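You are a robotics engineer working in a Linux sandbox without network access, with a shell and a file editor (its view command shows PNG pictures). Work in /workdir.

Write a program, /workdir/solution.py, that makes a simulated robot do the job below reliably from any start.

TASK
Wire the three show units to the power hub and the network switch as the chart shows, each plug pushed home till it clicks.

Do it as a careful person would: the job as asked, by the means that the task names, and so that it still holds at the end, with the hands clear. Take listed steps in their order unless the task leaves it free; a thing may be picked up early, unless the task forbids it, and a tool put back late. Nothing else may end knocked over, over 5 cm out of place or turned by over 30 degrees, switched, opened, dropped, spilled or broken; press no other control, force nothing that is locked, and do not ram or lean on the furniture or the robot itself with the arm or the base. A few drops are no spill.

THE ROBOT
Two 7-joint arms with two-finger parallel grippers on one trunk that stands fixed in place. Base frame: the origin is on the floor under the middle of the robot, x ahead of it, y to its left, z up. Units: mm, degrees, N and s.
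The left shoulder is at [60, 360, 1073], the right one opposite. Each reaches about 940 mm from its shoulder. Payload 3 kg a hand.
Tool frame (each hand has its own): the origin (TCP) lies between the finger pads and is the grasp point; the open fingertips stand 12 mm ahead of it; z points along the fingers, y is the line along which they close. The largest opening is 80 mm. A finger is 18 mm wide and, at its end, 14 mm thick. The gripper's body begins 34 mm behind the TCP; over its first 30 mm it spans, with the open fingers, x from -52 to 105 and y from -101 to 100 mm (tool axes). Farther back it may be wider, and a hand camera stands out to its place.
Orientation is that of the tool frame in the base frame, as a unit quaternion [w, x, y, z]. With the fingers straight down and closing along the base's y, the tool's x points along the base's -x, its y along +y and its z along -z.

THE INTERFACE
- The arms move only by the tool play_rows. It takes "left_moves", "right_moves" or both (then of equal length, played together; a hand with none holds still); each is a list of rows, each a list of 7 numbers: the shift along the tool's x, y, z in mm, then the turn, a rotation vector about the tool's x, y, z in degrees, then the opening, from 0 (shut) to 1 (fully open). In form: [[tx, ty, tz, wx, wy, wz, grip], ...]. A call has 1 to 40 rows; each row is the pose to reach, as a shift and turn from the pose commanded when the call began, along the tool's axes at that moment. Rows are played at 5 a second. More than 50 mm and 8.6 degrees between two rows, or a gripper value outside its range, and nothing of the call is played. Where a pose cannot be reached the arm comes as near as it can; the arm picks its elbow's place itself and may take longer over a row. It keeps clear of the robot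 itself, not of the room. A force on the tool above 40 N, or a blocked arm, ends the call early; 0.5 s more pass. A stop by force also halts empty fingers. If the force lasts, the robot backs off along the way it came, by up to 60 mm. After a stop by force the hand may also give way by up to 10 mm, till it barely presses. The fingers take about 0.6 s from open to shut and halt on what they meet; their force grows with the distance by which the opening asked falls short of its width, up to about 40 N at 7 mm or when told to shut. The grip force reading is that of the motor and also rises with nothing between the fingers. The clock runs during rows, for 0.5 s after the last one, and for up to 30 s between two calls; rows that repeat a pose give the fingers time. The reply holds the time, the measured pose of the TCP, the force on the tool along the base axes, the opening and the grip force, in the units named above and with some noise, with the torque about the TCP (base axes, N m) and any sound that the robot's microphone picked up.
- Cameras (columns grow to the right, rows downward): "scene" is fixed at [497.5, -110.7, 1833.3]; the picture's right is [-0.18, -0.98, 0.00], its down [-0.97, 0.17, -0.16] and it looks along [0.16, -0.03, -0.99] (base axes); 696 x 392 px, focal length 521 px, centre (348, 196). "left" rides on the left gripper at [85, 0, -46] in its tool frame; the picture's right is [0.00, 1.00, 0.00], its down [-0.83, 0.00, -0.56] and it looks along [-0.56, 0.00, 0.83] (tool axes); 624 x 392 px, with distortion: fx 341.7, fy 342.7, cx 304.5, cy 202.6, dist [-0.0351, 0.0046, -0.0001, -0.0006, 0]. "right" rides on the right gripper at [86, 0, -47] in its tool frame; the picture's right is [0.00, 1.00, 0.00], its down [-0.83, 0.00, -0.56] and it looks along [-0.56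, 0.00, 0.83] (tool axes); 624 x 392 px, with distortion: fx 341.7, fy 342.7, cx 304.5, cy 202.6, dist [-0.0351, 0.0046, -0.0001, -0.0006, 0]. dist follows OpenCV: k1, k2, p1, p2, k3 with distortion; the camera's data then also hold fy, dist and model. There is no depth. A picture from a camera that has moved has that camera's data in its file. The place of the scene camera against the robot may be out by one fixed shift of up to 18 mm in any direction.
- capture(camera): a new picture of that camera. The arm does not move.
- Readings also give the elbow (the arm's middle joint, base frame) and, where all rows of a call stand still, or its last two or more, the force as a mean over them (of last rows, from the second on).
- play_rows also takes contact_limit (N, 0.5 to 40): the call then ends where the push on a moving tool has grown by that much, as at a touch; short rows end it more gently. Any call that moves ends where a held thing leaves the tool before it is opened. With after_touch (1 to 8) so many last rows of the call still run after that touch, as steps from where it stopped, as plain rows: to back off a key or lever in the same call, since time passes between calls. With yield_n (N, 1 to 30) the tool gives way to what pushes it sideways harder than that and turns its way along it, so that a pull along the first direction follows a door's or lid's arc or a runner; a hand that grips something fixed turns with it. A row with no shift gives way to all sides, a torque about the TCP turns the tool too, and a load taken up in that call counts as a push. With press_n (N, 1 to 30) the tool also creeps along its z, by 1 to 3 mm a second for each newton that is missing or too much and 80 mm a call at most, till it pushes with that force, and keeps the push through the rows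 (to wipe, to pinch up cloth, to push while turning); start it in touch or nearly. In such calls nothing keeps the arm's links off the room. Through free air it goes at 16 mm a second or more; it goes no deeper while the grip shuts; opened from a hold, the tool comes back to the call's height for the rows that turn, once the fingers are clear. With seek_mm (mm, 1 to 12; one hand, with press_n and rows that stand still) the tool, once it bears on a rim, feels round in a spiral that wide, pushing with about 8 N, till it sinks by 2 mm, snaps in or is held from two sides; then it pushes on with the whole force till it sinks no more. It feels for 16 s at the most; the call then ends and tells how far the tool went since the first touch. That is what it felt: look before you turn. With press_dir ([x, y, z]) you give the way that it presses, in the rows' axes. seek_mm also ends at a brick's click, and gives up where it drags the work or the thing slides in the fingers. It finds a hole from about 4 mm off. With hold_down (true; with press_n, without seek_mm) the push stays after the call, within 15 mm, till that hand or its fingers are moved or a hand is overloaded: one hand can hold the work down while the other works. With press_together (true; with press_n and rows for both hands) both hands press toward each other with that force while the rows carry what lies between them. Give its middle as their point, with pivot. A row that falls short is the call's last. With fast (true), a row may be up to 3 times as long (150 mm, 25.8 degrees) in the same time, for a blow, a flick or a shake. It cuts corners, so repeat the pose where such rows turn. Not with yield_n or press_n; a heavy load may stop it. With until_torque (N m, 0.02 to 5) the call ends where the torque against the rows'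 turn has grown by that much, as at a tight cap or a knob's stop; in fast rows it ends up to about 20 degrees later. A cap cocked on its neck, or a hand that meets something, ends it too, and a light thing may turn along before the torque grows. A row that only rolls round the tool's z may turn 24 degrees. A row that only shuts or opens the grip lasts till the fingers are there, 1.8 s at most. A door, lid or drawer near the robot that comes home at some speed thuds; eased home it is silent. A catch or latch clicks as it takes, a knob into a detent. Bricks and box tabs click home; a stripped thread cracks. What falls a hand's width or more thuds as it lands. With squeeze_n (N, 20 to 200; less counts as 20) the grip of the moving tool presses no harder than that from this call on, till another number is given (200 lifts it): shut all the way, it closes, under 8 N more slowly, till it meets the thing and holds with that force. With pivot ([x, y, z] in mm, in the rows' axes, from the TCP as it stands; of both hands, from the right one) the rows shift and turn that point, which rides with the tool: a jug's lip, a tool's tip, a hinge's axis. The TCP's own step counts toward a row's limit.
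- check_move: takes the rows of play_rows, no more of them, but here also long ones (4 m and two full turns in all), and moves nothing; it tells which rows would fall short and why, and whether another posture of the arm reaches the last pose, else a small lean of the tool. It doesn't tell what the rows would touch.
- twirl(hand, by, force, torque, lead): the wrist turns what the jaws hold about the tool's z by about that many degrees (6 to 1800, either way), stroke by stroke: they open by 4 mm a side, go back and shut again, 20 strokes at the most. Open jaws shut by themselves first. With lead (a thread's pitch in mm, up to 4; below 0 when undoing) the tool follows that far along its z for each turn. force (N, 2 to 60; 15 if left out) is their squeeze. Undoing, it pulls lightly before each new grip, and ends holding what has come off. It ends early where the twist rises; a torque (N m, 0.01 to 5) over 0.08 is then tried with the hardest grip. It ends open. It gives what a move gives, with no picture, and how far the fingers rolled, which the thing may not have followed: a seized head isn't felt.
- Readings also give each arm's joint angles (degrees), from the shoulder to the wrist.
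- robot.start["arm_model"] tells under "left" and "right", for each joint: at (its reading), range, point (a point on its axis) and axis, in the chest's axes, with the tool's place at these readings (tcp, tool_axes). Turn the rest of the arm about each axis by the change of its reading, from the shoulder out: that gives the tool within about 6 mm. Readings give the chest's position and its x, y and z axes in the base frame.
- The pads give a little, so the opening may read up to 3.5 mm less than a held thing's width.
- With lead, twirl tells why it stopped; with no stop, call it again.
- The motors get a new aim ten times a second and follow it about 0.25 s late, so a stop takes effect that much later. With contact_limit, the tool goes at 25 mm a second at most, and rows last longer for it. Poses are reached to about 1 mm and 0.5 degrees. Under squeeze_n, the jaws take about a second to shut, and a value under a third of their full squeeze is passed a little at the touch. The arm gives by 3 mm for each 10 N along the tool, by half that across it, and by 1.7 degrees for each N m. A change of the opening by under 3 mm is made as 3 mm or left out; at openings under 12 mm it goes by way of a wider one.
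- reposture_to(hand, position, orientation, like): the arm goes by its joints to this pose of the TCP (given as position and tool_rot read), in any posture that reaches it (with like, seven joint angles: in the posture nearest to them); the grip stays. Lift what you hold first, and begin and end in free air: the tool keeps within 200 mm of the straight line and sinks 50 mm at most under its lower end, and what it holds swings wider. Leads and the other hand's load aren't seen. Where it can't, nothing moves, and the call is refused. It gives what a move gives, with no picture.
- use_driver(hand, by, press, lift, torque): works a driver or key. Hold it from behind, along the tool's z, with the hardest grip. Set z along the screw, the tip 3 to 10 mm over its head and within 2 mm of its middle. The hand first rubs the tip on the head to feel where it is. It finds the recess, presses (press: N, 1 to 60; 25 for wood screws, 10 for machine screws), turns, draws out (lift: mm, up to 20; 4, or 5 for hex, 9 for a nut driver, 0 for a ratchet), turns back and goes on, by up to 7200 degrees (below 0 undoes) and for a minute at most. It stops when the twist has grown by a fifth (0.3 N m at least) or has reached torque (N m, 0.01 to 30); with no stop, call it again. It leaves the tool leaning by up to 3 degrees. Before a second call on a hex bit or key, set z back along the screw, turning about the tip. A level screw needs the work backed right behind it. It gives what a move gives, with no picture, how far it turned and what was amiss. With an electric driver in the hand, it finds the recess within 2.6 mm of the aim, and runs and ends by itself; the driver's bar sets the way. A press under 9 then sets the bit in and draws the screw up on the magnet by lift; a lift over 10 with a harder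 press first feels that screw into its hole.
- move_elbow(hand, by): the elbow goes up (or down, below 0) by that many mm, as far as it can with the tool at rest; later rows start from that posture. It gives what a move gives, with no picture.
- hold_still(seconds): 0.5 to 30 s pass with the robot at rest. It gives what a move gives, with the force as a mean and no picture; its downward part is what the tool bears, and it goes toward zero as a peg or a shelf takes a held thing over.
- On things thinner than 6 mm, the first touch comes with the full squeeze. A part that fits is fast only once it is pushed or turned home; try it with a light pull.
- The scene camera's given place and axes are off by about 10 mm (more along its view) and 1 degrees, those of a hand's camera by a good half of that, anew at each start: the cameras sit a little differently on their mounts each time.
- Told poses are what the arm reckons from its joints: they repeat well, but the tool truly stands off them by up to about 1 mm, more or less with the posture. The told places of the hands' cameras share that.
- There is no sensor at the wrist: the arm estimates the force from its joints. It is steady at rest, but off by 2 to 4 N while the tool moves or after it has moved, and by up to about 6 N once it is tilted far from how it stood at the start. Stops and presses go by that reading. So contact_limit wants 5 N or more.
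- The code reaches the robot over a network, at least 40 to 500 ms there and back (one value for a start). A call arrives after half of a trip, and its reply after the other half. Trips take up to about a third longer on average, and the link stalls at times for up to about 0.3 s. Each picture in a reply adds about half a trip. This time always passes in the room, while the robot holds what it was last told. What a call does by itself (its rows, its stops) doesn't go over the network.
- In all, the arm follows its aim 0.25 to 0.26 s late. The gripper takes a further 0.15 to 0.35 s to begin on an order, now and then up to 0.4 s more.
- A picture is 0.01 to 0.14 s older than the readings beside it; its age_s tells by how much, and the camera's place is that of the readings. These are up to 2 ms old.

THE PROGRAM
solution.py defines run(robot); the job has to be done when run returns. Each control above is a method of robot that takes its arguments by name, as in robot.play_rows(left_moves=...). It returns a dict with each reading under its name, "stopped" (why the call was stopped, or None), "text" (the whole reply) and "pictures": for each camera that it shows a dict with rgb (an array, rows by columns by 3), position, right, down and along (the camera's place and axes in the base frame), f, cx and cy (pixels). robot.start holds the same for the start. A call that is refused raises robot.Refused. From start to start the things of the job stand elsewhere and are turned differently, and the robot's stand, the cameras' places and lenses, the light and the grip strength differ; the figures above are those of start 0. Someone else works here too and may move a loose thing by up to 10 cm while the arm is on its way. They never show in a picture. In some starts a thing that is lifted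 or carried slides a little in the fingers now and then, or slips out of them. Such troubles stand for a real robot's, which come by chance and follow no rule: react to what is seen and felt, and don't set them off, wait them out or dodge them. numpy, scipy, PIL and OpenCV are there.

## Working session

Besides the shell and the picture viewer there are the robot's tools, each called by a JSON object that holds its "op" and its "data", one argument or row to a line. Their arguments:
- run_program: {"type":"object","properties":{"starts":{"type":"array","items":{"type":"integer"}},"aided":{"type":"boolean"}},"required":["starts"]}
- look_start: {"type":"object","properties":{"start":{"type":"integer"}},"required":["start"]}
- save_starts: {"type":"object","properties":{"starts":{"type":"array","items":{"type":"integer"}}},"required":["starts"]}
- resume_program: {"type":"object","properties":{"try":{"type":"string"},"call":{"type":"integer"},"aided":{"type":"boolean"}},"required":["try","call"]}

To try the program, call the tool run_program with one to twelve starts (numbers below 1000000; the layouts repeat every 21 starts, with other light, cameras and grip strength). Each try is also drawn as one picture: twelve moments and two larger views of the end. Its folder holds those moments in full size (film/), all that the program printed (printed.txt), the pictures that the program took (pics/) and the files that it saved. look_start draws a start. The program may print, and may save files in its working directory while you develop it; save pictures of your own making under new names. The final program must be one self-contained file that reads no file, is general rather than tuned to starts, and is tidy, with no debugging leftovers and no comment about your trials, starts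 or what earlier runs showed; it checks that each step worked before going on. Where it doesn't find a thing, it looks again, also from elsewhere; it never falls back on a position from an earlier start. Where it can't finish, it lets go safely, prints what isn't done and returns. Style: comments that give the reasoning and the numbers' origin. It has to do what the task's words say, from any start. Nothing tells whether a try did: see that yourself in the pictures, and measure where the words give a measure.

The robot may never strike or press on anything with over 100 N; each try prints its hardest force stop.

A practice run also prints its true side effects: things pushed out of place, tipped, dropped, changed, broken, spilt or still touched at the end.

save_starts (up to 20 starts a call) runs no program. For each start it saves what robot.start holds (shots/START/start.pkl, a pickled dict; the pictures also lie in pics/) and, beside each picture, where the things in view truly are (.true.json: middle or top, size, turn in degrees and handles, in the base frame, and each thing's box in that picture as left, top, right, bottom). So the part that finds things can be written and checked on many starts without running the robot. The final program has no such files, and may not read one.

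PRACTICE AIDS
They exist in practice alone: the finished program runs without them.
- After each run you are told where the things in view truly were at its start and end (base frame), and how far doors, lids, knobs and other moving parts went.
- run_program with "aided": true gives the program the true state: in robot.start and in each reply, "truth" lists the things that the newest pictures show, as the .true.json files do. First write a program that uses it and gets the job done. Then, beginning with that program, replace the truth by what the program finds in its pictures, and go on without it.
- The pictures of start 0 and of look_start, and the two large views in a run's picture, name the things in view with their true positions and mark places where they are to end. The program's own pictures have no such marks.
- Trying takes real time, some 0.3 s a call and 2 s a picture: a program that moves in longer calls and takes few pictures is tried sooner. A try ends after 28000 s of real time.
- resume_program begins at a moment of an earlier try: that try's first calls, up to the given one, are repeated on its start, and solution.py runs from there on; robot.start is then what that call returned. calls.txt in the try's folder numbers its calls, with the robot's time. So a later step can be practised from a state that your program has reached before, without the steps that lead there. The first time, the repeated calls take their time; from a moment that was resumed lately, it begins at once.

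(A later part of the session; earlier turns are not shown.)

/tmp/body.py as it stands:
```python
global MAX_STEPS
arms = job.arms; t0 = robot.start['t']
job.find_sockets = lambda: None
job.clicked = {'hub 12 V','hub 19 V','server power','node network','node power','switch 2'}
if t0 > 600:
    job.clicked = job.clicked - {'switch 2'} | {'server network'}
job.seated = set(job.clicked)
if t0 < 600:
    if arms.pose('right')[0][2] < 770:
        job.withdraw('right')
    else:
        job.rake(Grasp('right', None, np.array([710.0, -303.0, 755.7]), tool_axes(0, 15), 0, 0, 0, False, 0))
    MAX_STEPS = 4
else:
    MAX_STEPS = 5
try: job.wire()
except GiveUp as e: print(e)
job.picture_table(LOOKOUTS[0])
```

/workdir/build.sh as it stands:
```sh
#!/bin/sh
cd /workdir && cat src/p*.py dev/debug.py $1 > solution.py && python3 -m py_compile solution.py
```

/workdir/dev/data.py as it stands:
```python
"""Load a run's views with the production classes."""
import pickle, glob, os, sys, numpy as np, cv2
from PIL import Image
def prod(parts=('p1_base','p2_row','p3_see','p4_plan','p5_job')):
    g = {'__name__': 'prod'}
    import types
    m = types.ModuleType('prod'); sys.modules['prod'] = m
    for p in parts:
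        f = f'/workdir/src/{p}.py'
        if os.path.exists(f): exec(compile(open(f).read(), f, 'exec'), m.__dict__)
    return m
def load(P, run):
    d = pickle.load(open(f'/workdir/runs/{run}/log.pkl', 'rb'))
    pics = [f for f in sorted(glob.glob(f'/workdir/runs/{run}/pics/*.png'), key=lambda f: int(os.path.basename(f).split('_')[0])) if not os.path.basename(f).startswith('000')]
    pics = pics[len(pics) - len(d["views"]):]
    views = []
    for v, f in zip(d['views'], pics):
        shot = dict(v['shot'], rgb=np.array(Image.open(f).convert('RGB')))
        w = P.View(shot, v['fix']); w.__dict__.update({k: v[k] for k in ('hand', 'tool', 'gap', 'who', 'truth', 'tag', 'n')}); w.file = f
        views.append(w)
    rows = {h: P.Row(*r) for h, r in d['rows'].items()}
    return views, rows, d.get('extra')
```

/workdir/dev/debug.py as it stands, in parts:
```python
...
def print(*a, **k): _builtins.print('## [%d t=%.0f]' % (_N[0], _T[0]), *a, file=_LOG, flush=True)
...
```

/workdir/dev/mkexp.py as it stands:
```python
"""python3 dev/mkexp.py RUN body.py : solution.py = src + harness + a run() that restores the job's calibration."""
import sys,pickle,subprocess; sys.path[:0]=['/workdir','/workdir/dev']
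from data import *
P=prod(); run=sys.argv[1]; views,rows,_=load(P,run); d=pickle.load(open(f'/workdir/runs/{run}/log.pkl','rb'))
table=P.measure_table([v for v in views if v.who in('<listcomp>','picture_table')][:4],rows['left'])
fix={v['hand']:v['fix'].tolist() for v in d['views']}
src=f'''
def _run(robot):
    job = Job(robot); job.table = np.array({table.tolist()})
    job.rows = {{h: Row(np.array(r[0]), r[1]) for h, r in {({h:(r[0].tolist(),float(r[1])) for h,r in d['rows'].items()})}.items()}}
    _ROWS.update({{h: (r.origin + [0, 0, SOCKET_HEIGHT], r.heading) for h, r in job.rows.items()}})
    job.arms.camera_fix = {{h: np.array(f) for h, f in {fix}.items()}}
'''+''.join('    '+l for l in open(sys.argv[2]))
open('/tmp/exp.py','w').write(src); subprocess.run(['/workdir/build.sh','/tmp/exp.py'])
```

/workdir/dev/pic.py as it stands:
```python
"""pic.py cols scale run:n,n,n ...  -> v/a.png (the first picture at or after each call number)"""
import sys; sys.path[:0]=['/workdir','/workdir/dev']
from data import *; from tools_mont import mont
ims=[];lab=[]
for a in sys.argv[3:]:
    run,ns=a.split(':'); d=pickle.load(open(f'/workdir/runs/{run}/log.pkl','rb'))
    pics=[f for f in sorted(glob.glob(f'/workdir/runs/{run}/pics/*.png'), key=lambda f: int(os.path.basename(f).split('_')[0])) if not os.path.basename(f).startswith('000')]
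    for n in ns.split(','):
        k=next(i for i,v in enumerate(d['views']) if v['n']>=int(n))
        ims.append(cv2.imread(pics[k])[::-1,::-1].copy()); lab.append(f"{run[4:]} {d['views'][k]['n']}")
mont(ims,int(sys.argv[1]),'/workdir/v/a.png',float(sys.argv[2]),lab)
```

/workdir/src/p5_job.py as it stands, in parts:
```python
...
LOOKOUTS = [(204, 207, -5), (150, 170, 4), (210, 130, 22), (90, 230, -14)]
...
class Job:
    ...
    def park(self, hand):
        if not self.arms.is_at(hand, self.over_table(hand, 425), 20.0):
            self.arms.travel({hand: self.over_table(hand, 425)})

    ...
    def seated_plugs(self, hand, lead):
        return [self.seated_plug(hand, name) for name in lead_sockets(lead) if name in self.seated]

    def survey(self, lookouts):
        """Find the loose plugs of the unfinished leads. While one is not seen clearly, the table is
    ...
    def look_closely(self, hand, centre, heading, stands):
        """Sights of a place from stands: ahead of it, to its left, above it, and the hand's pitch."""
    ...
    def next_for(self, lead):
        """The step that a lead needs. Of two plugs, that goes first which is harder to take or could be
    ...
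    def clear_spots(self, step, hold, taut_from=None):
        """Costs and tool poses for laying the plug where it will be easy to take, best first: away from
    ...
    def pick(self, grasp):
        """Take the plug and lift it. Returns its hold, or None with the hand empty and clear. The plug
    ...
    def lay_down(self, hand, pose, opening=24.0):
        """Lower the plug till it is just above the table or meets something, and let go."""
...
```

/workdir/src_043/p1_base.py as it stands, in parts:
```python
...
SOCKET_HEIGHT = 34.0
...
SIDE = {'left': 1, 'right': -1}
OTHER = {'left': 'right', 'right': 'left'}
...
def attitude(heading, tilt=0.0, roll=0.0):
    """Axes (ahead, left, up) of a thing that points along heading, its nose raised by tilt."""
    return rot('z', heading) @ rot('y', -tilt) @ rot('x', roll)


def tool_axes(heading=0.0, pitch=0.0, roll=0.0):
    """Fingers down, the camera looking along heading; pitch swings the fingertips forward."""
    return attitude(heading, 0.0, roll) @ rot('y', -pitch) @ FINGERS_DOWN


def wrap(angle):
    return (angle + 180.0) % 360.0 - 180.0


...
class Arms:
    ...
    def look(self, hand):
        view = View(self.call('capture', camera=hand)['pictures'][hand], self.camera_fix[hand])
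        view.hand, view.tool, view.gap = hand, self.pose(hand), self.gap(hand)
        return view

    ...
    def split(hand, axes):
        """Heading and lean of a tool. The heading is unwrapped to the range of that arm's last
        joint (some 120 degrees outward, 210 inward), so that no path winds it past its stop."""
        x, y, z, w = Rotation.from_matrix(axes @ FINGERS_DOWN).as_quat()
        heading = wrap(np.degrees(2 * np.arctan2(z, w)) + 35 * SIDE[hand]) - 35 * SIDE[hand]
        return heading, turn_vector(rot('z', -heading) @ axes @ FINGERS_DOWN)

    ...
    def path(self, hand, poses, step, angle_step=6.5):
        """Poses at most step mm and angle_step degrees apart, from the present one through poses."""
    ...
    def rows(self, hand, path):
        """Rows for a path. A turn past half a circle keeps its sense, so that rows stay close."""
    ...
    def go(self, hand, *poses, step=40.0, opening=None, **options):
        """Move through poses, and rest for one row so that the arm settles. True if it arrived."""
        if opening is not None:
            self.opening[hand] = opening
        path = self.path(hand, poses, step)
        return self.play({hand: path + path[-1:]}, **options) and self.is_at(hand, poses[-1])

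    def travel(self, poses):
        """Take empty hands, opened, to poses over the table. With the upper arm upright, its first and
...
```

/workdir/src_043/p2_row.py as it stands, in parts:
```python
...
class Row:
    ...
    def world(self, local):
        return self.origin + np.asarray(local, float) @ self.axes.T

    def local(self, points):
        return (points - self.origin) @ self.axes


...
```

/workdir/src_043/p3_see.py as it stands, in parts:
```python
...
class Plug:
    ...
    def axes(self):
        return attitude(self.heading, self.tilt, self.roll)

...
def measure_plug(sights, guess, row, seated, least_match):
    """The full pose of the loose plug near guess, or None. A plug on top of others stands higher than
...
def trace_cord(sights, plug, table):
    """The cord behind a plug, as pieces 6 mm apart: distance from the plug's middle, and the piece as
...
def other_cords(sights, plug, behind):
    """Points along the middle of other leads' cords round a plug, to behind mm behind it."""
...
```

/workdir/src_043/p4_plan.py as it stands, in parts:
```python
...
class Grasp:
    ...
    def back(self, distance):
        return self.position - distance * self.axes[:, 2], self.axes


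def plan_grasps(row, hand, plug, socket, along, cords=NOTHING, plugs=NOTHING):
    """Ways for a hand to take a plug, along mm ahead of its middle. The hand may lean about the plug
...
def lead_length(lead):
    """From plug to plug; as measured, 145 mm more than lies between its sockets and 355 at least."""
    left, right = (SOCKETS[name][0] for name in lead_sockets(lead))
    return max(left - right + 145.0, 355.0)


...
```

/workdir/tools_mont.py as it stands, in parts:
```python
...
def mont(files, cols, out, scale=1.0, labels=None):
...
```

```bash
cd /workdir && python3 dev/steps.py 043_start234 043_start238 | cut -c1-210 | head -70; cat dev/debug.py | head -120
```

```text
== 043_start234
  43 R yellow[670 -198 745] h-86 m0.56 -> switch 1 ASIDE | z746.4 t-0.8 r-1 m0.71 | p9 r0 w14.0 q4.4 D c0.0 gap13.3 lay_down
  67 L green[735 68 745] h87 m0.59 -> node network | z745.5 t0.0 r3 m0.79 | p4 r-16 w14.0 q-0.1 D c4.9 gap12.9 SNAP
  90 R green[712 -297 745] h-66 m0.61 -> switch 2 | z746.4 t-0.5 r1 m0.79 | p4 r11 w14.0 q1.2 D c1.8 gap12.9 SNAP
 113 L yellow[648 247 745] h84 m0.50 -> server network ASIDE | z745.5 t-1.0 r2 m0.70 | p9 r0 w14.0 q5.0 D c0.0 gap12.9 lay_down
 136 L red[749 487 745] h90 m0.75 -> hub 12 V DRAG | z744.3 t0.4 r0 m0.86 | p10 r-0 w10.2 q3.5 D c0.0 gap9.1 draw_out SNAP
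 161 L red[684 182 745] h-27 m0.72 -> server power | z747.9 t-2.7 r0 m0.82 | p7 r-0 w10.2 q3.7 D c0.0 gap9.1 SNAP
 185 L white[703 458 745] h85 m0.93 -> hub 19 V | z745.0 t-0.9 r0 m0.78 | p3 r0 w10.2 q5.0 D c0.2 gap9.1 SNAP
 209 L white[672 54 745] h-65 m0.92 -> node power | z745.6 t0.1 r0 m0.80 | p10 r-0 w10.2 q4.9 D c0.0 gap8.8 SNAP
 233 R black[607 -204 745] h-92 m0.75 -> miner power | z746.6 t2.3 r0 m0.49 | p6 r8 w10.2 q1.7 D c1.7 gap8.8 SNAP
 256 L black[616 389 745] h87 m0.73 -> hub 5 V | z744.9 t1.7 r0 m0.81 | p12 r-0 w10.2 q3.9 D c0.0 gap8.8 SNAP
 279 L yellow[560 265 745] h123 m0.67 -> server network | z745.6 t-1.5 r1 m0.67 | p9 r-0 w14.0 q5.0 D c2.5 gap12.9 SNAP
 303 R yellow[623 -271 745] h-105 m0.61 -> switch 1 | z746.3 t-1.1 r1 m0.71 | p3 r14 w14.0 q0.2 D c3.2 gap13.3 nosnap SNAP
 327 R blue[647 79 745] h107 m0.82 -> miner network | z746.7 t-2.9 r0 m0.84 | p1 r-8 w14.0 q2.9 D c1.0 gap12.9 SNAP
 351 R blue[647 -297 745] h-79 m0.43 -> switch 3 | z749.4 t-1.6 r-57 m0.84 | p2 r16 w11.5 q3.2 move c11.6 gap13.6
 371 R blue[646 -297 745] h-79 m0.39 -> switch 3 | z749.3 t-1.2 r-61 m0.82 | p10 r0 w4.4 q5.0 move c11.2 gap3.5 lay_down
 399 R blue[606 -310 745] h-97 m0.34 -> switch 3 | z748.7 t0.1 r-79 m0.78 | p10 r0 w11.5 q5.0 move c10.0 gap11.9 turn_over
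 424 R blue[693 -337 745] h-76 m0.47 -> switch 3 | z748.1 t0.6 r-84 m0.81 | p11 r0 w11.5 q5.0 move c10.0 gap12.2 lay_down
 448 R blue[656 -340 745] h-88 m0.49 -> switch 3 | z747.8 t0.4 r-86 m0.82 | p10 r-0 w11.5 q5.0 move c10.0 gap11.9 turn_over
 473 R blue[676 -336 745] h-80 m0.44 -> switch 3 | z747.9 t-0.3 r-82 m0.80 | p10 r-0 w11.5 q5.0 move c10.0 gap11.9 lay_down
 497 R blue[636 -335 745] h-95 m0.42 -> switch 3 | z747.8 t0.3 r-88 m0.82 | p10 r0 w11.5 q5.0 move c10.0 gap12.2 turn_over
 520 R blue[615 -326 745] h-99 m0.34 -> switch 3 | z747.9 t0.4 r-86 m0.80 | p10 r-0 w11.5 q5.0 move c10.0 gap12.2 lay_down
 544 R blue[598 -310 745] h-95 m0.33 -> switch 3 | z747.9 t0.5 r-80 m0.79 | p10 r0 w11.5 q5.0 move c10.0 gap11.9 turn_over thud
 570 R blue[690 -336 745] h-77 m0.46 -> switch 3 | z748.0 t0.6 r-83 m0.81 | p11 r-0 w11.5 q5.0 move c10.0 gap11.9 lay_down
 594 R blue[656 -340 745] h-88 m0.44 -> switch 3 | z747.7 t0.7 r-86 m0.81 | p11 r0 w11.5 q5.0 move c10.0 gap11.9 turn_over
 619 R blue[636 -334 745] h-96 m0.37 -> switch 3 | z748.2 t0.1 r-83 m0.80 | p10 r-0 w11.5 q5.0 move c10.0 gap11.9 lay_down
 643 R blue[604 -318 745] h-100 m0.34 -> switch 3 | z748.1 t-0.1 r-88 m0.81 | p10 r0 w11.5 q5.0 move c10.0 gap11.9 turn_over thud
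 668 R blue[716 -338 745] h-69 m0.48 -> switch 3 | z748.0 t0.3 r-83 m0.80 | p10 r0 w11.5 q5.0 move c10.0
 687 R blue[716 -338 745] h-69 m0.48 -> switch 3 | z748.2 t-0.5 r-84 m0.81 | p10 r8 w4.4 q4.2 move c11.6 gap3.5 lay_down
 715 R blue[668 -348 745] h-87 m0.45 -> switch 3 | z748.1 t0.4 r-84 m0.81 | p10 r-0 w11.5 q5.0 move c10.0 gap12.2 turn_over
 740 R blue[646 -343 745] h-95 m0.43 -> switch 3 | z748.2 t0.2 r-85 m0.81 | p10 r0 w11.5 q5.0 move c10.0 gap12.2 lay_down
 764 R blue[617 -331 745] h-99 m0.37 -> switch 3 | z747.4 t0.2 r-88 m0.82 | p10 r-0 w11.5 q5.0 move c10.0 gap12.2 turn_over
 787 R blue[624 -331 745] h-100 m0.35 -> switch 3 | z748.2 t0.4 r-84 m0.80 | p10 r-0 w11.5 q5.0 move c10.0 gap11.9 lay_down
 811 R blue[603 -314 745] h-94 m0.30 -> switch 3 | z748.7 t0.1 r-79 m0.79 | p10 r0 w11.5 q5.0 move c10.0 gap11.9 turn_over
 835 R blue[649 -329 745] h-80 m0.36 -> switch 3 | z748.6 t0.4 r-79 m0.79 | p10 r-0 w11.5 q5.0 move c10.0 gap12.2 lay_down
 859 R blue[615 -325 745] h-95 m0.36 -> switch 3 | z747.7 t0.1 r-86 m0.81 | p10 r-0 w11.5 q5.0 move c10.0 gap12.2 turn_over thud
 882 R blue[608 -325 745] h-102 m0.33 -> switch 3 | z748.0 t0.5 r-84 m0.79 | p10 r-0 w11.5 q5.0 move c10.0 gap11.9 lay_down
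 906 R blue[592 -307 745] h-97 m0.29 -> switch 3 | z748.5 t0.4 r-75 m0.78 | p10 r-0 w11.5 q5.0 move c10.1 gap11.9 turn_over
 930 R blue[616 -320 745] h-91 m0.32 -> switch 3 | z748.4 t0.3 r-78 m0.80 | p10 r0 w11.5 q5.0 move c10.0 gap12.2 lay_down
 954 R blue[595 -306 745] h-96 m0.28 -> switch 3 | z748.6 t0.4 r-76 m0.79 | p10 r-0 w11.5 q5.0 move c10.0 gap11.9 turn_over
 978 R blue[631 -324 745] h-86 m0.33 -> switch 3 | z748.4 t0.3 r-77 m0.80 | p10 r0 w11.5 q5.0 move c10.0 gap11.9 lay_down
[996 t=1729] Stopped: too many steps failed. Not plugged in: switch 3
[997 t=1732] END real 2520 cpu 113
== 043_start238
  43 R blue[681 -0 745] h87 m0.69 -> miner network | z746.8 t-0.3 r-1 m0.81 | p4 r4 w14.0 q2.5 D c0.9 gap13.3 SNAP
  67 R blue[682 -386 745] h-74 m0.76 -> switch 3 | z746.1 t-0.5 r0 m0.85 | p10 r0 w14.0 q4.2 D c0.0 gap13.3 SNAP
  91 R green[814 -459 745] h-78 m0.53 -> switch 2 DRAG | z746.1 t-2.1 r0 m0.78 | p8 r0 w14.0 q4.5 D c0.0 gap13.3 draw_out SNAP
 116 R green[713 -263 745] h-23 m0.45 -> node network | z748.3 t1.1 r168 m0.56 | p10 r0 w4.4 q5.0 move c13.8 gap3.5 lay_down
 144 R green[595 -427 745] h-77 m0.33 -> node network | z747.7 t2.4 r90 m0.79 | p12 r0 w11.5 q5.0 move c10.0 gap12.1 turn_over thud
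 167 R green[566 -438 745] h-91 m0.32 -> node network | z748.1 t4.8 r89 m0.80 | p15 r-0 w11.5 q5.0 move c10.0 gap12.1 lay_down
 190 R green[599 -431 745] h-82 m0.33 -> node network | z748.1 t4.0 r88 m0.78 | p14 r-0 w11.5 q5.0 move c10.0 gap12.1 turn_over
 212 R green[566 -439 745] h-89 m0.33 -> node network | z748.1 t4.8 r88 m0.79 | p15 r-0 w11.5 q5.0 move c10.0 gap12.1 lay_down
 235 R green[599 -430 745] h-81 m0.33 -> node network | z748.0 t4.4 r90 m0.79 | p14 r-0 w11.5 q5.0 move c10.0 gap12.1 turn_over thud
 257 R green[575 -434 745] h-85 m0.34 -> node network | z747.9 t5.0 r88 m0.80 | p15 r0 w11.5 q5.0 move c10.0 gap12.1 lay_down
 280 R green[599 -419 745] h-80 m0.33 -> node network | z748.3 t3.9 r90 m0.79 | p14 r0 w11.5 q5.0 move c10.0 gap12.1 turn_over
 302 R green[569 -428 745] h-87 m0.34 -> node network | z747.9 t4.2 r88 m0.78 | p14 r0 w11.5 q5.0 move c10.0 gap12.1 lay_down
 325 L yellow[652 254 745] h94 m0.46 -> server network ASIDE | z744.3 t-0.3 r2 m0.66 | p10 r0 w14.0 q3.8 D c0.0 gap13.3 lay_down
 349 L red[758 487 745] h89 m0.77 -> hub 12 V DRAG | z746.1 t0.2 r0 m0.85 | p10 r0 w10.2 q5.0 D c0.0 gap9.0 draw_out SNAP
 374 L red[699 181 745] h-25 m0.69 -> server power | z745.3 t-2.2 r0 m0.84 | p2 r-8 w10.2 q3.4 D c0.6 gap9.0 SNAP
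 398 L white[661 465 745] h94 m0.91 -> hub 19 V | z745.2 t0.5 r0 m0.67 | p10 r-0 w10.2 q4.6 D c0.0 gap9.0 SNAP
 422 L white[697 48 745] h-61 m0.88 -> node power | z745.7 t0.1 r0 m0.69 | p10 r0 w10.2 q5.0 D c0.0 gap9.0 SNAP
 446 R green[599 -420 745] h-80 m0.33 -> node network | z748.5 t3.6 r90 m0.78 | p14 r-0 w11.5 q5.0 move c10.0 gap12.1 turn_over
 468 R black[626 -141 745] h-88 m0.48 -> miner power | z746.2 t1.0 r0 m0.66 | p5 r8 w10.2 q2.2 D c1.3 gap8.6 SNAP
 492 L black[622 447 745] h90 m0.67 -> hub 5 V | z744.5 t1.6 r0 m0.80 | p12 r-0 w10.2 q3.6 D c0.0 gap9.0 SNAP
 515 L yellow[590 241 745] h122 m0.60 -> server network | z744.1 t-1.4 r1 m0.61 | p9 r-0 w14.0 q3.8 D c2.7 gap13.3 SNAP
 539 R yellow[644 -272 745] h-91 m0.39 -> switch 1 | z746.4 t-0.4 r-2 m0.71 | p10 r0 w14.0 q4.4 D c0.0 gap13.3 SNAP
 568 R green[558 -298 745] h-110 m0.22 -> node network | z748.7 t4.3 r91 m0.78 | p14 r-0 w11.5 q3.7 move c10.2 gap12.1 lay_down
 592 R green[598 -367 745] h-90 m0.31 -> node network | z748.3 t5.8 r90 m0.79 | p16 r0 w11.5 q5.0 move c10.0 gap12.1 turn_over
 614 R green[561 -392 745] h-99 m0.39 -> node network | z749.5 t5.4 r86 m0.77 | p15 r-0 w11.5 q5.0 move c10.0 gap12.1 lay_down
 637 R green[597 -396 745] h-88 m0.33 -> node network | z748.2 t5.5 r90 m0.79 | p15 r0 w11.5 q5.0 move c10.0 gap12.1 turn_over

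# ======== development harness (not part of the final program)
import pickle as _pickle, sys as _sys, time as _time, builtins as _builtins
_LOG = open('log.txt', 'w'); _VIEWS = []; _N = [0]; _T = [0.0]; _T0 = _time.time()
def print(*a, **k): _builtins.print('## [%d t=%.0f]' % (_N[0], _T[0]), *a, file=_LOG, flush=True)
class _Spy:
    def __init__(s, r): s._r = r; s.start = r.start; s.Refused = r.Refused
    def __getattr__(s, name):
        def call(**k):
            _N[0] += 1
            fr = _sys._getframe(1); names = []
            while fr is not None and len(names) < 10: names.append(fr.f_code.co_name); fr = fr.f_back
            who = [f for f in names if f not in ('call', 'go', 'play', 'grip', 'look', 'travel', 'send', 'can_reach', '_spy_look', 'wrapped', '<dictcomp>', '<listcomp>', '<genexpr>')][:1]
            r = getattr(s._r, name)(**k); _T[0] = r.get('t', _T[0]); s.truth = r.get('truth')
            if name == 'capture':
                _builtins.print(_N[0], 'pic', k['camera'], who[0], file=_LOG, flush=True)
            else:
                hs = [h for h in HANDS if h + '_moves' in k] or [k.get('hand', 'left')]; h = hs[0]
                ex = [l[:150] if 'as much as was asked' not in l else 'touch' for l in r['text'].split('\n') if not l.startswith(('left_', 'right_', 'chest', 't:')) and 'joints allow' not in l]
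                o = {a: b for a, b in k.items() if 'moves' not in a and a not in ('press_dir', 'pivot')}
                if name == 'check_move': _builtins.print(_N[0], 'check', h, ex, file=_LOG, flush=True)
                else: _builtins.print(_N[0], who[0] if who else '', '+'.join(hs), o or '', 't', r['t'], r[h + '_position'], 'F', r[h + '_wrist_force'], 'gap', r[h + '_finger_gap'], ex or '', *['J' + g[0] + ','.join('%.0f' % r[g + '_joint angles'][i] for i in (0, 1, 2, 4, 6)) for g in hs or [h]], file=_LOG, flush=True)
            return r
        return call
_look = Arms.look
def _spy_look(self, hand):
    v = _look(self, hand); v.n = _N[0]
    _VIEWS.append(dict(n=_N[0], hand=hand, shot={k: x for k, x in v.shot.items() if k != 'rgb'}, fix=self.camera_fix[hand].copy(), tool=v.tool, gap=v.gap,
                       who=_sys._getframe(1).f_code.co_name, truth=self.robot.truth, tag=getattr(self, 'tag', None)))
    return v
Arms.look = _spy_look
_ROWS = {}; _calibrate = calibrate
def calibrate(arms, hand, middle):
    r = _calibrate(arms, hand, middle); _ROWS[hand] = (r.origin + [0, 0, SOCKET_HEIGHT], r.heading); print('row', hand, r.origin.round(1), round(r.heading, 2), arms.camera_fix[hand].round(2)); return r
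np.set_printoptions(precision=1, suppress=True)
def _f(x): return '[' + ' '.join('%.1f' % v for v in x) + ']'
Plug.__repr__ = lambda p: '%s%s h%.0f t%.1f r%.0f m%.2f' % (p.lead, _f(p.centre), p.heading, p.tilt, p.roll, p.match)
def _lean(axes):
    h = Arms.split('left', axes)[0]; z = attitude(h).T @ axes[:, 2]; return 'h%.0f p%.0f r%.0f' % (wrap(h), np.degrees(np.arctan2(z[0], -z[2])), np.degrees(np.arcsin(z[1])))
Grasp.__repr__ = lambda g: '%s %s %s w%.1f q%.1f %s c%.1f' % (g.hand, _f(g.position), _lean(g.axes), g.width, g.depth, 'DIRECT' if g.direct else 'move' if g.width else 'rake', g.cost)
Step.__repr__ = lambda s: '%s %r -> %s%s c%.1f' % (s.hand, s.plug, s.socket, ' DRAG' * s.drag + ' ASIDE' * s.aside, s.cost)
def _logged(owner, name, label):
    fn = getattr(owner, name) if owner else globals()[name]
    def wrapped(*a, **k):
        r = fn(*a, **k); print(label, r); return r
    if owner: setattr(owner, name, wrapped)
    else: globals()[name] = wrapped
_logged(Job, 'choose', 'step'); _logged(None, 'measure_plug', 'measured'); _logged(Job, 'find_grasp', 'grasp')
_inspect = Job.inspect; _JOB = []
def _spy_inspect(self):
    before = set(self.seated); proud = _inspect(self); _JOB[:] = [self]
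    print('inspected', {k: round(float(x), 1) for k, x in proud.items()})
    for name in before - set(proud): print('unseated', name)
    return proud
Job.inspect = _spy_inspect
_run = run
def run(robot):
    spy = _Spy(robot)
    try:
        _run(spy)
        if _JOB: _JOB[0].picture_table(LOOKOUTS[0])
    finally:
        _pickle.dump(dict(views=_VIEWS, rows=_ROWS, extra=globals().get('_EXTRA')), open('log.pkl', 'wb'))
        print('END real %.0f cpu %.0f' % (_time.time() - _T0, _time.process_time()))
```

```bash
cd /workdir && sed -n '330,372p' src/p3_see.py; sed -n 1,60p src/p3_see.py; grep -n "" runs/043_start238/calls.txt | sed -n '150,175p' | cut -c1-120; sed -n '128,142p' runs/043_start238/log.txt | cut -c1-160; grep -n "^13[3-9] \|^14[0-5] " runs/043_start238/log.txt | cut -c1-150
```

```text
    floor = grid(np.arange(-14, 15, 2), np.arange(-30, 31, 1.5), [7]) @ guess.axes.T
    cord = cord_points(sights, guess.lead, guess.centre + floor)
    if len(cord) < 12:
        return None
    way = np.linalg.svd(cord - cord.mean(0))[2][0]
    return Plug(guess.lead, cord.mean(0), bearing(way * (way @ guess.axes[:, 0])))


def trace_cord(sights, plug, table):
    """The cord behind a plug, as pieces 6 mm apart: distance from the plug's middle, and the piece as
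    a plug-like pose. Each piece takes the direction that best suits the next 18 mm."""
    evidence = [np.ascontiguousarray(sight.evidence(plug.lead)[..., OWN], np.float32) for sight in sights]
    bends = grid(np.arange(-20, 21, 2.5), np.arange(-15, 16, 5))
    point, heading, tilt, pieces = plug.centre - 22 * plug.axes[:, 0], plug.heading, plug.tilt, []
    for distance in range(28, 130, 6):
        ways = np.array([attitude(heading + aside, tilt + up)[:, 0] for aside, up in bends])
        probes = point - ways[:, None] * np.arange(3, 19, 3)[:, None]
        probes[..., 2] = np.maximum(probes[..., 2], table + 1.5)
        votes = sum(sight.view.sample(each, probes).mean(1) for sight, each in zip(sights, evidence))
        best = np.argmax(votes - 0.01 * abs(bends).sum(1) - 0.01 * abs(tilt + bends[:, 1]))
        if votes[best] < 0.3:
            break
        point, heading, tilt = probes[best, 1], heading + bends[best, 0], tilt + bends[best, 1]
        pieces.append((distance, Plug(plug.lead, point, heading, 0.0, plug.roll)))
    return pieces


def other_cords(sights, plug, behind):
    """Points along the middle of other leads' cords round a plug, to behind mm behind it."""
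    floor = grid(np.arange(-behind, 37, 2), np.arange(-behind / 2 - 10, behind / 2 + 11, 1.5), [0])
    floor = plug.centre + floor @ attitude(plug.heading).T
    # The plug's own tip looks white in the light and black in the shade; a clip looks white.
    pale_from = {'white': 8 if plug.lead in POWER else -6, 'black': 8}

    def foreign(colour, points):
        along, aside, _ = np.moveaxis((points - plug.centre) @ plug.axes, -1, 0)
        own = (along < plug.tip + 6) & (abs(aside) < (5 if plug.lead in POWER else 9))
        return ~(own & (along > pale_from.get(colour, np.inf)))

    return np.concatenate([cord_points(sights, colour, floor, partial(foreign, colour))
                           for colour in LEADS if colour != plug.lead])

# ------------------------------------------------------------------------------ seeing the leads
# Tints as log(red / green), log(blue / green), less those of the table in the same picture, so
# that a camera's colour cast drops out. White, black and metal share the tint of grey.
TINTS = {'red': (0.96, 0.15), 'yellow': (0.0, -1.15), 'green': (-0.93, -0.35), 'blue': (-0.62, 0.9),
         'grey': (-0.17, 0.23)}
OWN, PALE, METAL = range(3)


def block(xs, half_width, zs):
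    return grid(xs, [-half_width, half_width], zs)


def barrel(xs, radii):
    angles = np.arange(12) * np.pi / 6
    return np.array([[x, r * np.cos(a), r * np.sin(a)] for x, r in zip(xs, radii) for a in angles])


# A plug's convex parts about its middle (x toward the tip, z toward the clip), and their looks.
POWER_PARTS = [(barrel([-22, -12], [2.5, 3.5]), OWN), (barrel([-12, 13], [5.1, 5.1]), OWN),
               (barrel([13, 21.5], [2.75, 2.75]), METAL)]
NETWORK_PARTS = [(barrel([-23.5, -12.5], [3.0, 4.25]), OWN), (block([-12.5, 10.5], 7, [-5.75, 5.75]), OWN),
                 (block([10.5, 23.5], 5.85, [-4, 4]), PALE), (block([-2.5, 10.5], 2.5, [5.75, 7.05]), PALE)]


@dataclass
class Plug:
    lead: str
    centre: np.ndarray
    heading: float
    tilt: float = 0.0
    roll: float = 0.0
    match: float = 0.0

    @property
    def axes(self):
        return attitude(self.heading, self.tilt, self.roll)

    @property
    def quarters(self):
        """Quarter turns about its axis away from clip up."""
        return round(self.roll / 90)

    @property
    def parts(self):
        return POWER_PARTS if self.lead in POWER else NETWORK_PARTS

    @property
    def tip(self):
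        return self.parts[2][0][:, 0].max()


def solids(margin=0.0):
    """Low and high corners of the boxes and their screw tabs, in the row's axes."""
    boxes = [([start, y - half, -50], [end, y + half, top]) for y, half, start, end, top in BOXES]
    tabs = [([-TAB_LENGTH, y - TAB_HALF_WIDTH, -50], [0, y + TAB_HALF_WIDTH, TAB_HEIGHT]) for y, *_ in BOXES[:5]]
    return np.array(boxes + tabs, float) + np.array([-margin, margin])[:, None]


def fill(canvas, pixels, value):
150:150 269.4 s play_rows
151:151 269.5 s capture
152:152 270.1 s check_move
153:153 272.0 s play_rows
154:154 273.4 s play_rows
155:155 275.9 s play_rows
156:156 277.4 s play_rows
157:157 281.4 s play_rows
158:158 281.9 s check_move
159:159 286.3 s play_rows
160:160 287.8 s play_rows
161:161 291.4 s play_rows
162:162 294.1 s play_rows
163:163 294.2 s capture
164:164 294.2 s capture
165:165 296.6 s play_rows
166:166 296.6 s capture
167:167 296.7 s capture
168:168 302.9 s play_rows
169:169 302.9 s capture
170:170 304.4 s play_rows
171:171 304.4 s capture
172:172 306.4 s play_rows
173:173 306.5 s capture
174:174 307.0 s check_move
175:175 309.2 s play_rows
## [116 t=211] step right green[713.7 -263.3 745.0] h-23 t0.0 r0 m0.45 -> node network c1.6
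117 park left  t 215.6 [594.5, 476.0, 945.1] F [0.1, -0.4, 0.1] gap 80.0  Jl-11,12,-1,-1,-12
118 look_closely right  t 217.3 [729.8, -211.9, 843.4] F [-0.6, -0.3, -0.6] gap 80.0  Jr55,50,-46,42,14
119 pic right look_closely
120 look_closely right  t 219.0 [687.5, -311.2, 845.6] F [-0.1, -0.2, -0.7] gap 80.0  Jr52,42,-47,46,1
121 pic right look_closely
122 look_closely right  t 220.9 [763.9, -285.7, 829.9] F [-0.9, -0.8, 0.0] gap 80.0  Jr25,63,-37,40,11
123 pic right look_closely
## [123 t=221] measured green[710.2 -266.0 748.3] h-31 t1.1 r168 m0.56
124 look_closely right  t 223.2 [675.1, -180.3, 849.2] F [-1.8, -0.9, -0.2] gap 80.0  Jr65,45,-49,40,25
125 pic right look_closely
126 look_closely right  t 224.8 [617.2, -273.4, 847.7] F [-0.3, -0.1, 0.0] gap 80.0  Jr66,36,-52,44,14
127 pic right look_closely
128 check right ['every row is in reach']
## [128 t=225] grasp right [629.4 -216.1 757.1] h-34 p10 r0 w4.4 q5.0 move c13.8
147:133 pick right {'contact_limit': 16} t 236.2 [604.9, -199.5, 826.5] F [-1.5, 0.2, -1.6] gap 3.5  Jr71,40,-50,44,24
148:134 lay_down right {'contact_limit': 14} t 243.1 [610.2, -339.8, 808.9] F [-0.8, -0.7, 0.8] gap 3.5  Jr65,52,-59,52,71
149:135 lay_down right  t 244.4 [610.1, -339.8, 776.3] F [-1.3, -0.8, 1.1] gap 3.5  Jr62,55,-56,55,70
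150:136 lay_down right {'contact_limit': 7} t 246.8 [610.7, -339.2, 756.9] F [0.1, -1.1, -0.2] gap 3.5  Jr60,57,-53,57,70
151:137 let_go right  t 248.5 [610.7, -339.2, 756.8] F [0.2, -0.5, -0.9] gap 24.6  Jr60,57,-53,57,69
152:138 withdraw right  t 250.5 [611.0, -334.2, 850.1] F [0.0, -0.2, -0.3] gap 24.6  Jr69,49,-65,48,73
153:139 picture_table left+right  t 254.4 [596.1, 475.6, 945.7] F [1.0, -1.3, -0.5] gap 80.0  Jl-11,12,-1,-1,-12 Jr73,29,-52,29,8
154:140 pic left picture_table
155:141 pic right picture_table
156:142 picture_table left+right  t 257.4 [595.6, 190.2, 946.0] F [0.5, -0.7, 1.1] gap 80.0  Jl7,14,10,-2,19 Jr59,20,-62,22,-17
157:143 pic left picture_table
158:144 pic right picture_table
160:145 park left  t 262.7 [597.2, 474.9, 944.8] F [0.3, 0.0, -0.5] gap 80.0  Jl-10,12,-2,-1,-11
```

```bash
cd /workdir && sed -n '134,142p' runs/043_start238/calls.txt; python3 dev/pic.py 2 1.2 043_start238:90,116,119,125,141,144
```

```text
134 243.1 s play_rows
135 244.4 s play_rows
136 246.8 s play_rows
137 248.5 s play_rows
138 250.5 s play_rows
139 254.4 s play_rows
140 254.4 s capture
141 254.5 s capture
142 257.4 s play_rows
```

View /workdir/v/a.png

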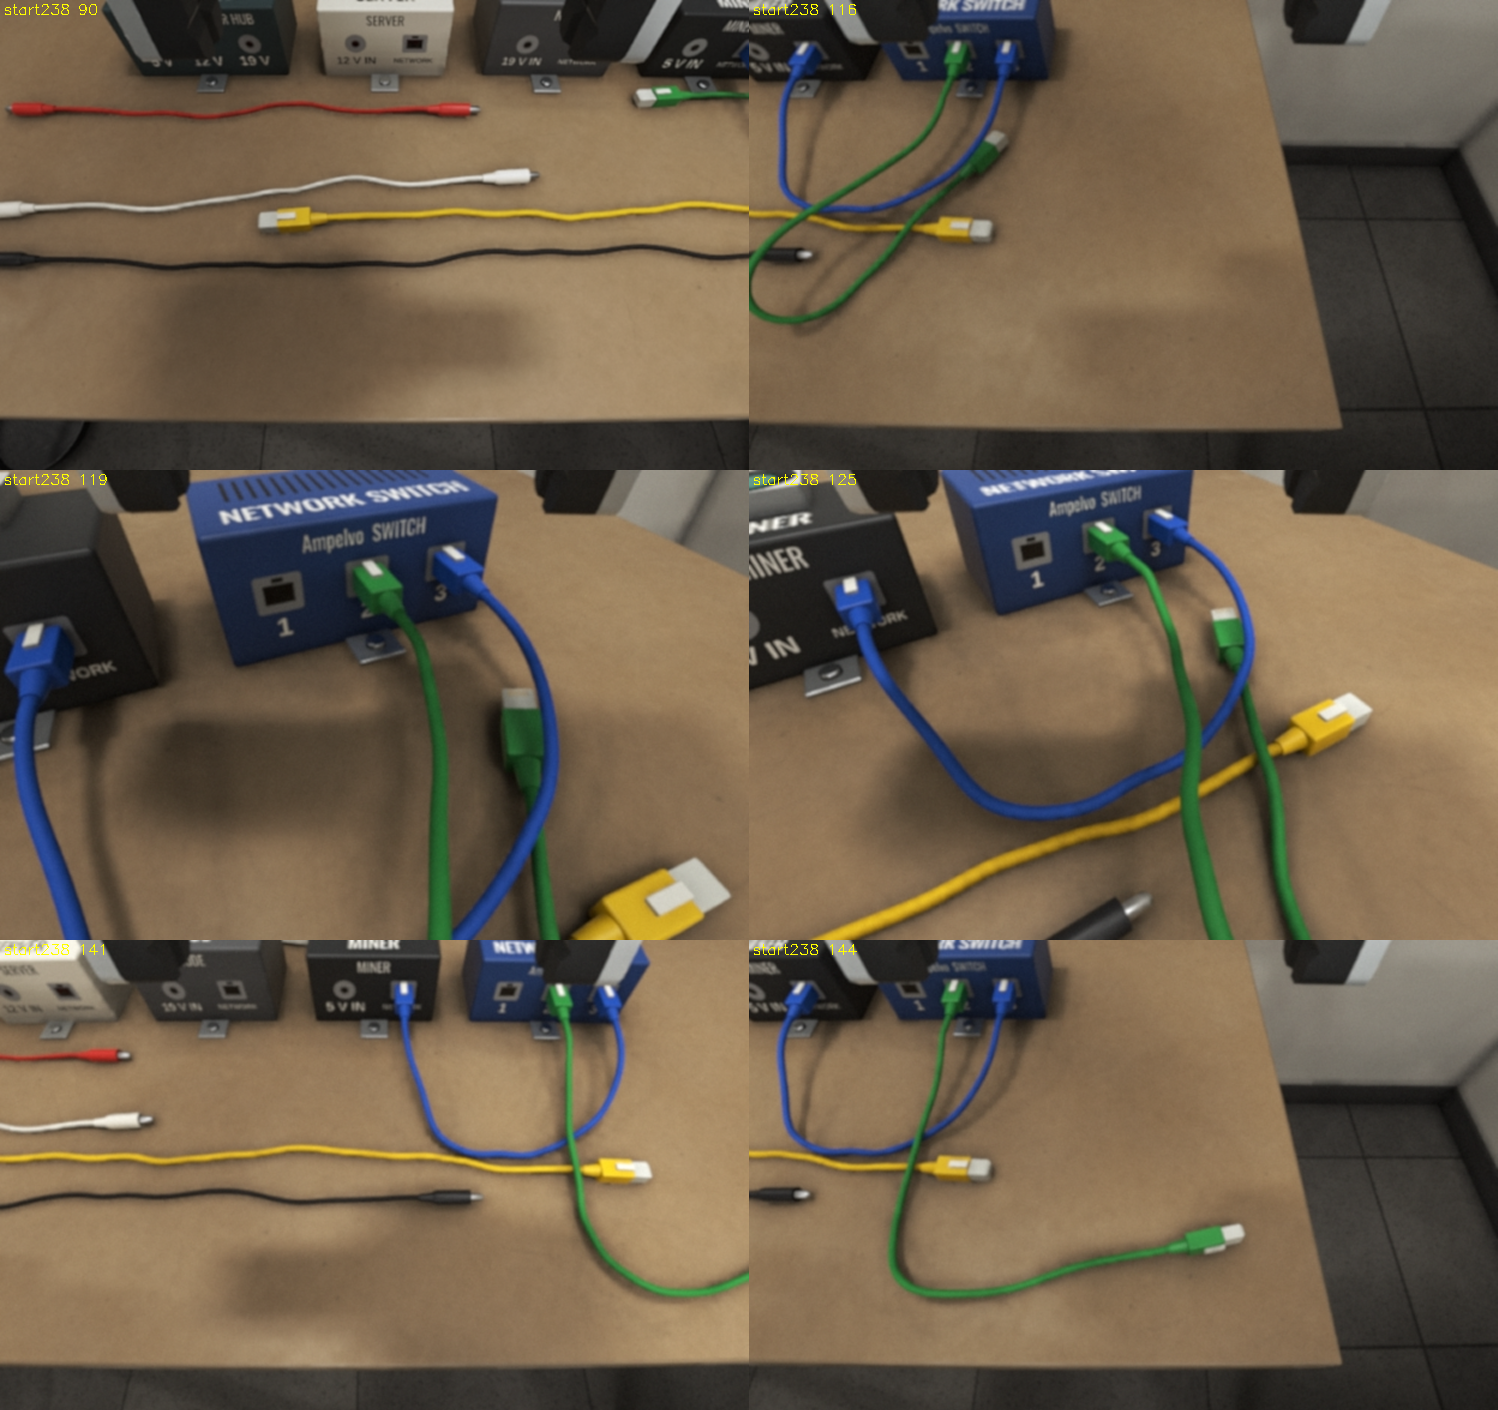

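```bash
cd /workdir && cat > /tmp/st_lib.py <<'E'
arms = job.arms
def measure(lead):
    job.survey(LOOKOUTS[:1])
    if not job.loose[lead]: return None, None
    step = job.next_for(lead); hand, seen = step.hand, step.plug
    job.park(OTHER[hand])
    sights = job.look_closely(hand, seen.centre, seen.heading, [(-5, 55, 100, 12), (-5, -55, 100, 12), (55, 0, 85, -18)])
    step.plug = measure_plug(sights, seen, job.rows[hand], job.seated_plugs(hand, lead), 0.25)
    return step, sights
def stretch(step, sights, behind=0, slope=80, nose=0, force=5):
    hand, plug, row = step.hand, step.plug, job.rows[step.hand]
    fixed = row.local(job.seated_plugs(hand, plug.lead)[0].centre)
    if behind:
        sights = sights + job.look_closely(hand, plug.centre, plug.heading, [(-75, 55, 100, 12), (-75, -55, 100, 12)])
        distance, piece = min(trace_cord(sights, plug, row.table), key=lambda p: abs(p[0] - behind))
        piece.centre = piece.centre + distance * piece.axes[:, 0]
        grasps = plan_grasps(row, hand, piece, None, -distance, other_cords(sights, plug, 135))
    else:
        grasps = plan_grasps(row, hand, plug, None, -9, other_cords(sights, plug, 40))
    grasp = min(grasps, key=lambda g: g.cost); print('stretch', behind, slope, nose, force, grasp)
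    hold = job.pick(grasp)
    if hold is None: return
    L = lead_length(plug.lead) - behind
    base = fixed * [0, 1, 0] + [-60, 0, SOCKET_HEIGHT]
    heading = wrap(grasp.plug.heading - row.heading); side = np.sign(heading)
    way = attitude(side * 120, slope)[:, 0]
    def pose(length, pitch=10):
        return row.world(base + length * way), tool_axes(row.heading + side * 120, pitch)
    arms.go(hand, pose(L - 130), pose(L - 100, 10 + nose), step=20, contact_limit=14)
    arms.go(hand, pose(L - 20, 10 + nose), step=3, contact_limit=force)
    arms.look(OTHER[hand])
    arms.go(hand, pose(L - 130), step=20, contact_limit=14)
    spots = job.clear_spots(step, hold)
    job.lay_down(hand, spots[0][1] if spots else grasp.back(0))
def side_view(hand):
    job.park = lambda h: arms.travel({h: (np.array([560., 300. * SIDE[h], 1000.]), tool_axes(-80 * SIDE[h], 50))})
E
cat /tmp/st_lib.py > /tmp/body238.py; cat >> /tmp/body238.py <<'E'
job.clicked = {'miner network', 'switch 3', 'switch 2'}; job.seated = set(job.clicked); side_view('right')
for args in ((0, 70, 0), (0, 70, -30), (70, 70, -30), None):
    step, sights = measure('green')
    if step is None or step.plug is None or abs(step.plug.roll) < 25 or args is None: break
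    stretch(step, sights, *args)
E
python3 dev/mkexp.py 043_start238 /tmp/body238.py
```

```text
(no output)
```

{"op": "resume_program", "data": {
  "try": "043_start238",
  "call": 138
}}

```text
start 238: the program ran to its end; ended at 487 s after 100 calls; force stops 0; side effects: none; picture: runs/045_start238/film.png
truly, at the start (base frame, mm): red power lead middle [758.0, 311.0, 743.0]; red power plug middle [760.0, 489.0, 745.0], turned 0.0 degrees; red power plug middle [757.0, 133.0, 745.0], turned 180.0 degrees; blue network lead middle [681.0, -180.0, 743.0]; blue network plug middle [682.0, -359.0, 746.0], turned -180.0 degrees; blue network plug middle [681.0, 0.0, 746.0], turned 0.0 degrees; white power lead middle [676.0, 281.0, 743.0]; white power plug middle [690.0, 96.0, 745.0], turned -176.0 degrees; white power plug middle [662.0, 466.0, 745.0], turned 4.0 degrees; yellow network lead middle [658.0, -3.0, 743.0]; yellow network plug middle [653.0, 254.0, 746.0], turned 5.0 degrees; yellow network plug middle [647.0, -260.0, 746.0], turned 177.0 degrees; black power lead middle [625.0, 153.0, 742.0]; black power plug middle [623.0, 449.0, 745.0], turned 1.0 degrees; black power plug middle [628.0, -143.0, 745.0], turned -179.0 degrees; green network lead middle [790.0, -253.0, 745.0]
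truly, at the end (base frame, mm): red power lead middle [758.0, 311.0, 743.0]; red power plug middle [760.0, 489.0, 745.0], turned 0.0 degrees; red power plug middle [757.0, 133.0, 745.0], turned 180.0 degrees; blue network lead middle [701.0, -194.0, 762.0]; blue network plug middle [789.0, -280.0, 775.0], turned -90.0 degrees; blue network plug middle [789.0, -114.0, 775.0], turned -90.0 degrees; white power lead middle [676.0, 281.0, 743.0]; white power plug middle [662.0, 466.0, 745.0], turned 4.0 degrees; yellow network lead middle [659.0, -3.0, 743.0]; yellow network plug middle [653.0, 254.0, 746.0], turned 5.0 degrees; yellow network plug middle [647.0, -260.0, 746.0], turned 177.0 degrees; black power lead middle [625.0, 153.0, 742.0]; black power plug middle [623.0, 449.0, 745.0], turned 1.0 degrees; green network lead middle [614.0, -278.0, 763.0]; green network plug middle [590.0, -394.0, 747.0], turned 9.0 degrees; green network plug middle [787.0, -241.0, 775.0], turned -87.0 degrees
```

```bash
cd /workdir; grep "measured\|stretch" runs/045_start238/log.txt | cut -c1-170; cat > dev/expic.py <<'E'
"""expic.py RUN who cols scale : side pictures taken in `who` and the last survey picture before each measure."""
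import sys; sys.path[:0]=['/workdir','/workdir/dev']
from data import *; from tools_mont import mont
run=sys.argv[1]; d=pickle.load(open(f'/workdir/runs/{run}/log.pkl','rb'))
pics=sorted(glob.glob(f'/workdir/runs/{run}/pics/*.png'), key=lambda f: int(os.path.basename(f).split('_')[0]))[-len(d['views']):]
ims=[];lab=[];V=d['views']
for i,v in enumerate(V):
    if v['who']==sys.argv[2] or (v['who'] in ('<listcomp>','picture_table') and v['hand']==sys.argv[5] and abs(v['tool'][0][1])>300):
        ims.append(cv2.imread(pics[i])[::-1,::-1].copy()); lab.append(str(v['n']))
mont(ims,int(sys.argv[3]),'/workdir/v/a.png',float(sys.argv[4]),lab)
E
python3 dev/expic.py 045_start238 stretch 2 1.1 right
```

```text
## [13 t=270] measured green[594.6 -427.0 747.9] h-79 t2.9 r88 m0.78
## [13 t=270] stretch 0 70 0 5 right [592.6 -416.7 754.2] h-79 p13 r0 w11.5 q5.0 move c10.2
19 stretch right {'contact_limit': 14} t 293.3 [686.0, -331.8, 1066.3] F [-0.7, 0.5, -0.1] gap 12.1  Jr64,47,-81,37,99
20 stretch right {'contact_limit': 5} t 299.1 [672.8, -355.0, 1138.5] F [0.2, 0.3, -4.7] gap 11.7  Jr64,42,-85,32,98
21 stretch right {'contact_limit': 5} t 300.0 [672.9, -355.5, 1141.8] F [-0.2, 0.3, -4.2] gap 11.7  Jr64,42,-85,32,98
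22 pic left stretch
23 stretch right {'contact_limit': 14} t 305.2 [690.7, -323.3, 1039.6] F [-2.0, -0.8, 1.0] gap 11.7  Jr63,48,-78,38,100
## [41 t=343] measured green[596.4 -411.0 749.1] h-74 t0.4 r119 m0.82
## [41 t=343] stretch 0 70 -30 5 right [591.6 -402.3 757.6] h-74 p4 r14 w11.5 q3.2 move c11.3
47 stretch right {'contact_limit': 14} t 367.0 [686.4, -332.1, 1066.8] F [-2.1, 0.0, -2.3] gap 11.7  Jr66,33,-80,56,88
48 stretch right {'contact_limit': 5} t 372.8 [673.2, -354.2, 1138.5] F [0.1, 1.1, -5.3] gap 11.7  Jr70,28,-88,50,90
49 stretch right {'contact_limit': 5} t 373.7 [671.9, -356.3, 1142.0] F [0.1, 1.2, -5.3] gap 11.7  Jr70,28,-88,49,90
50 pic left stretch
51 stretch right {'contact_limit': 14} t 379.0 [690.3, -323.1, 1038.8] F [-0.7, -0.3, 0.7] gap 11.7  Jr63,49,-78,39,99
## [69 t=416] measured green[598.0 -431.7 747.0] h-78 t0.7 r89 m0.80
## [73 t=420] stretch 70 70 -30 5 right [584.0 -362.5 758.2] h-75 p10 r-0 w4.4 q5.0 move c12.7
79 stretch right {'contact_limit': 14} t 441.7 [697.7, -311.3, 1001.2] F [-0.5, 0.6, -1.9] gap 3.1  Jr61,36,-70,60,86
80 stretch right {'contact_limit': 5} t 447.7 [685.5, -333.0, 1069.3] F [0.2, 0.7, -5.2] gap 3.1 ['touch'] Jr66,30,-78,53,89
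81 pic left stretch
82 stretch right {'contact_limit': 14} t 452.6 [702.9, -303.1, 973.4] F [-0.9, -0.4, 0.3] gap 3.1  Jr61,51,-71,40,102
## [100 t=487] measured green[590.0 -393.2 747.6] h-38 t-0.6 r89 m0.78
```

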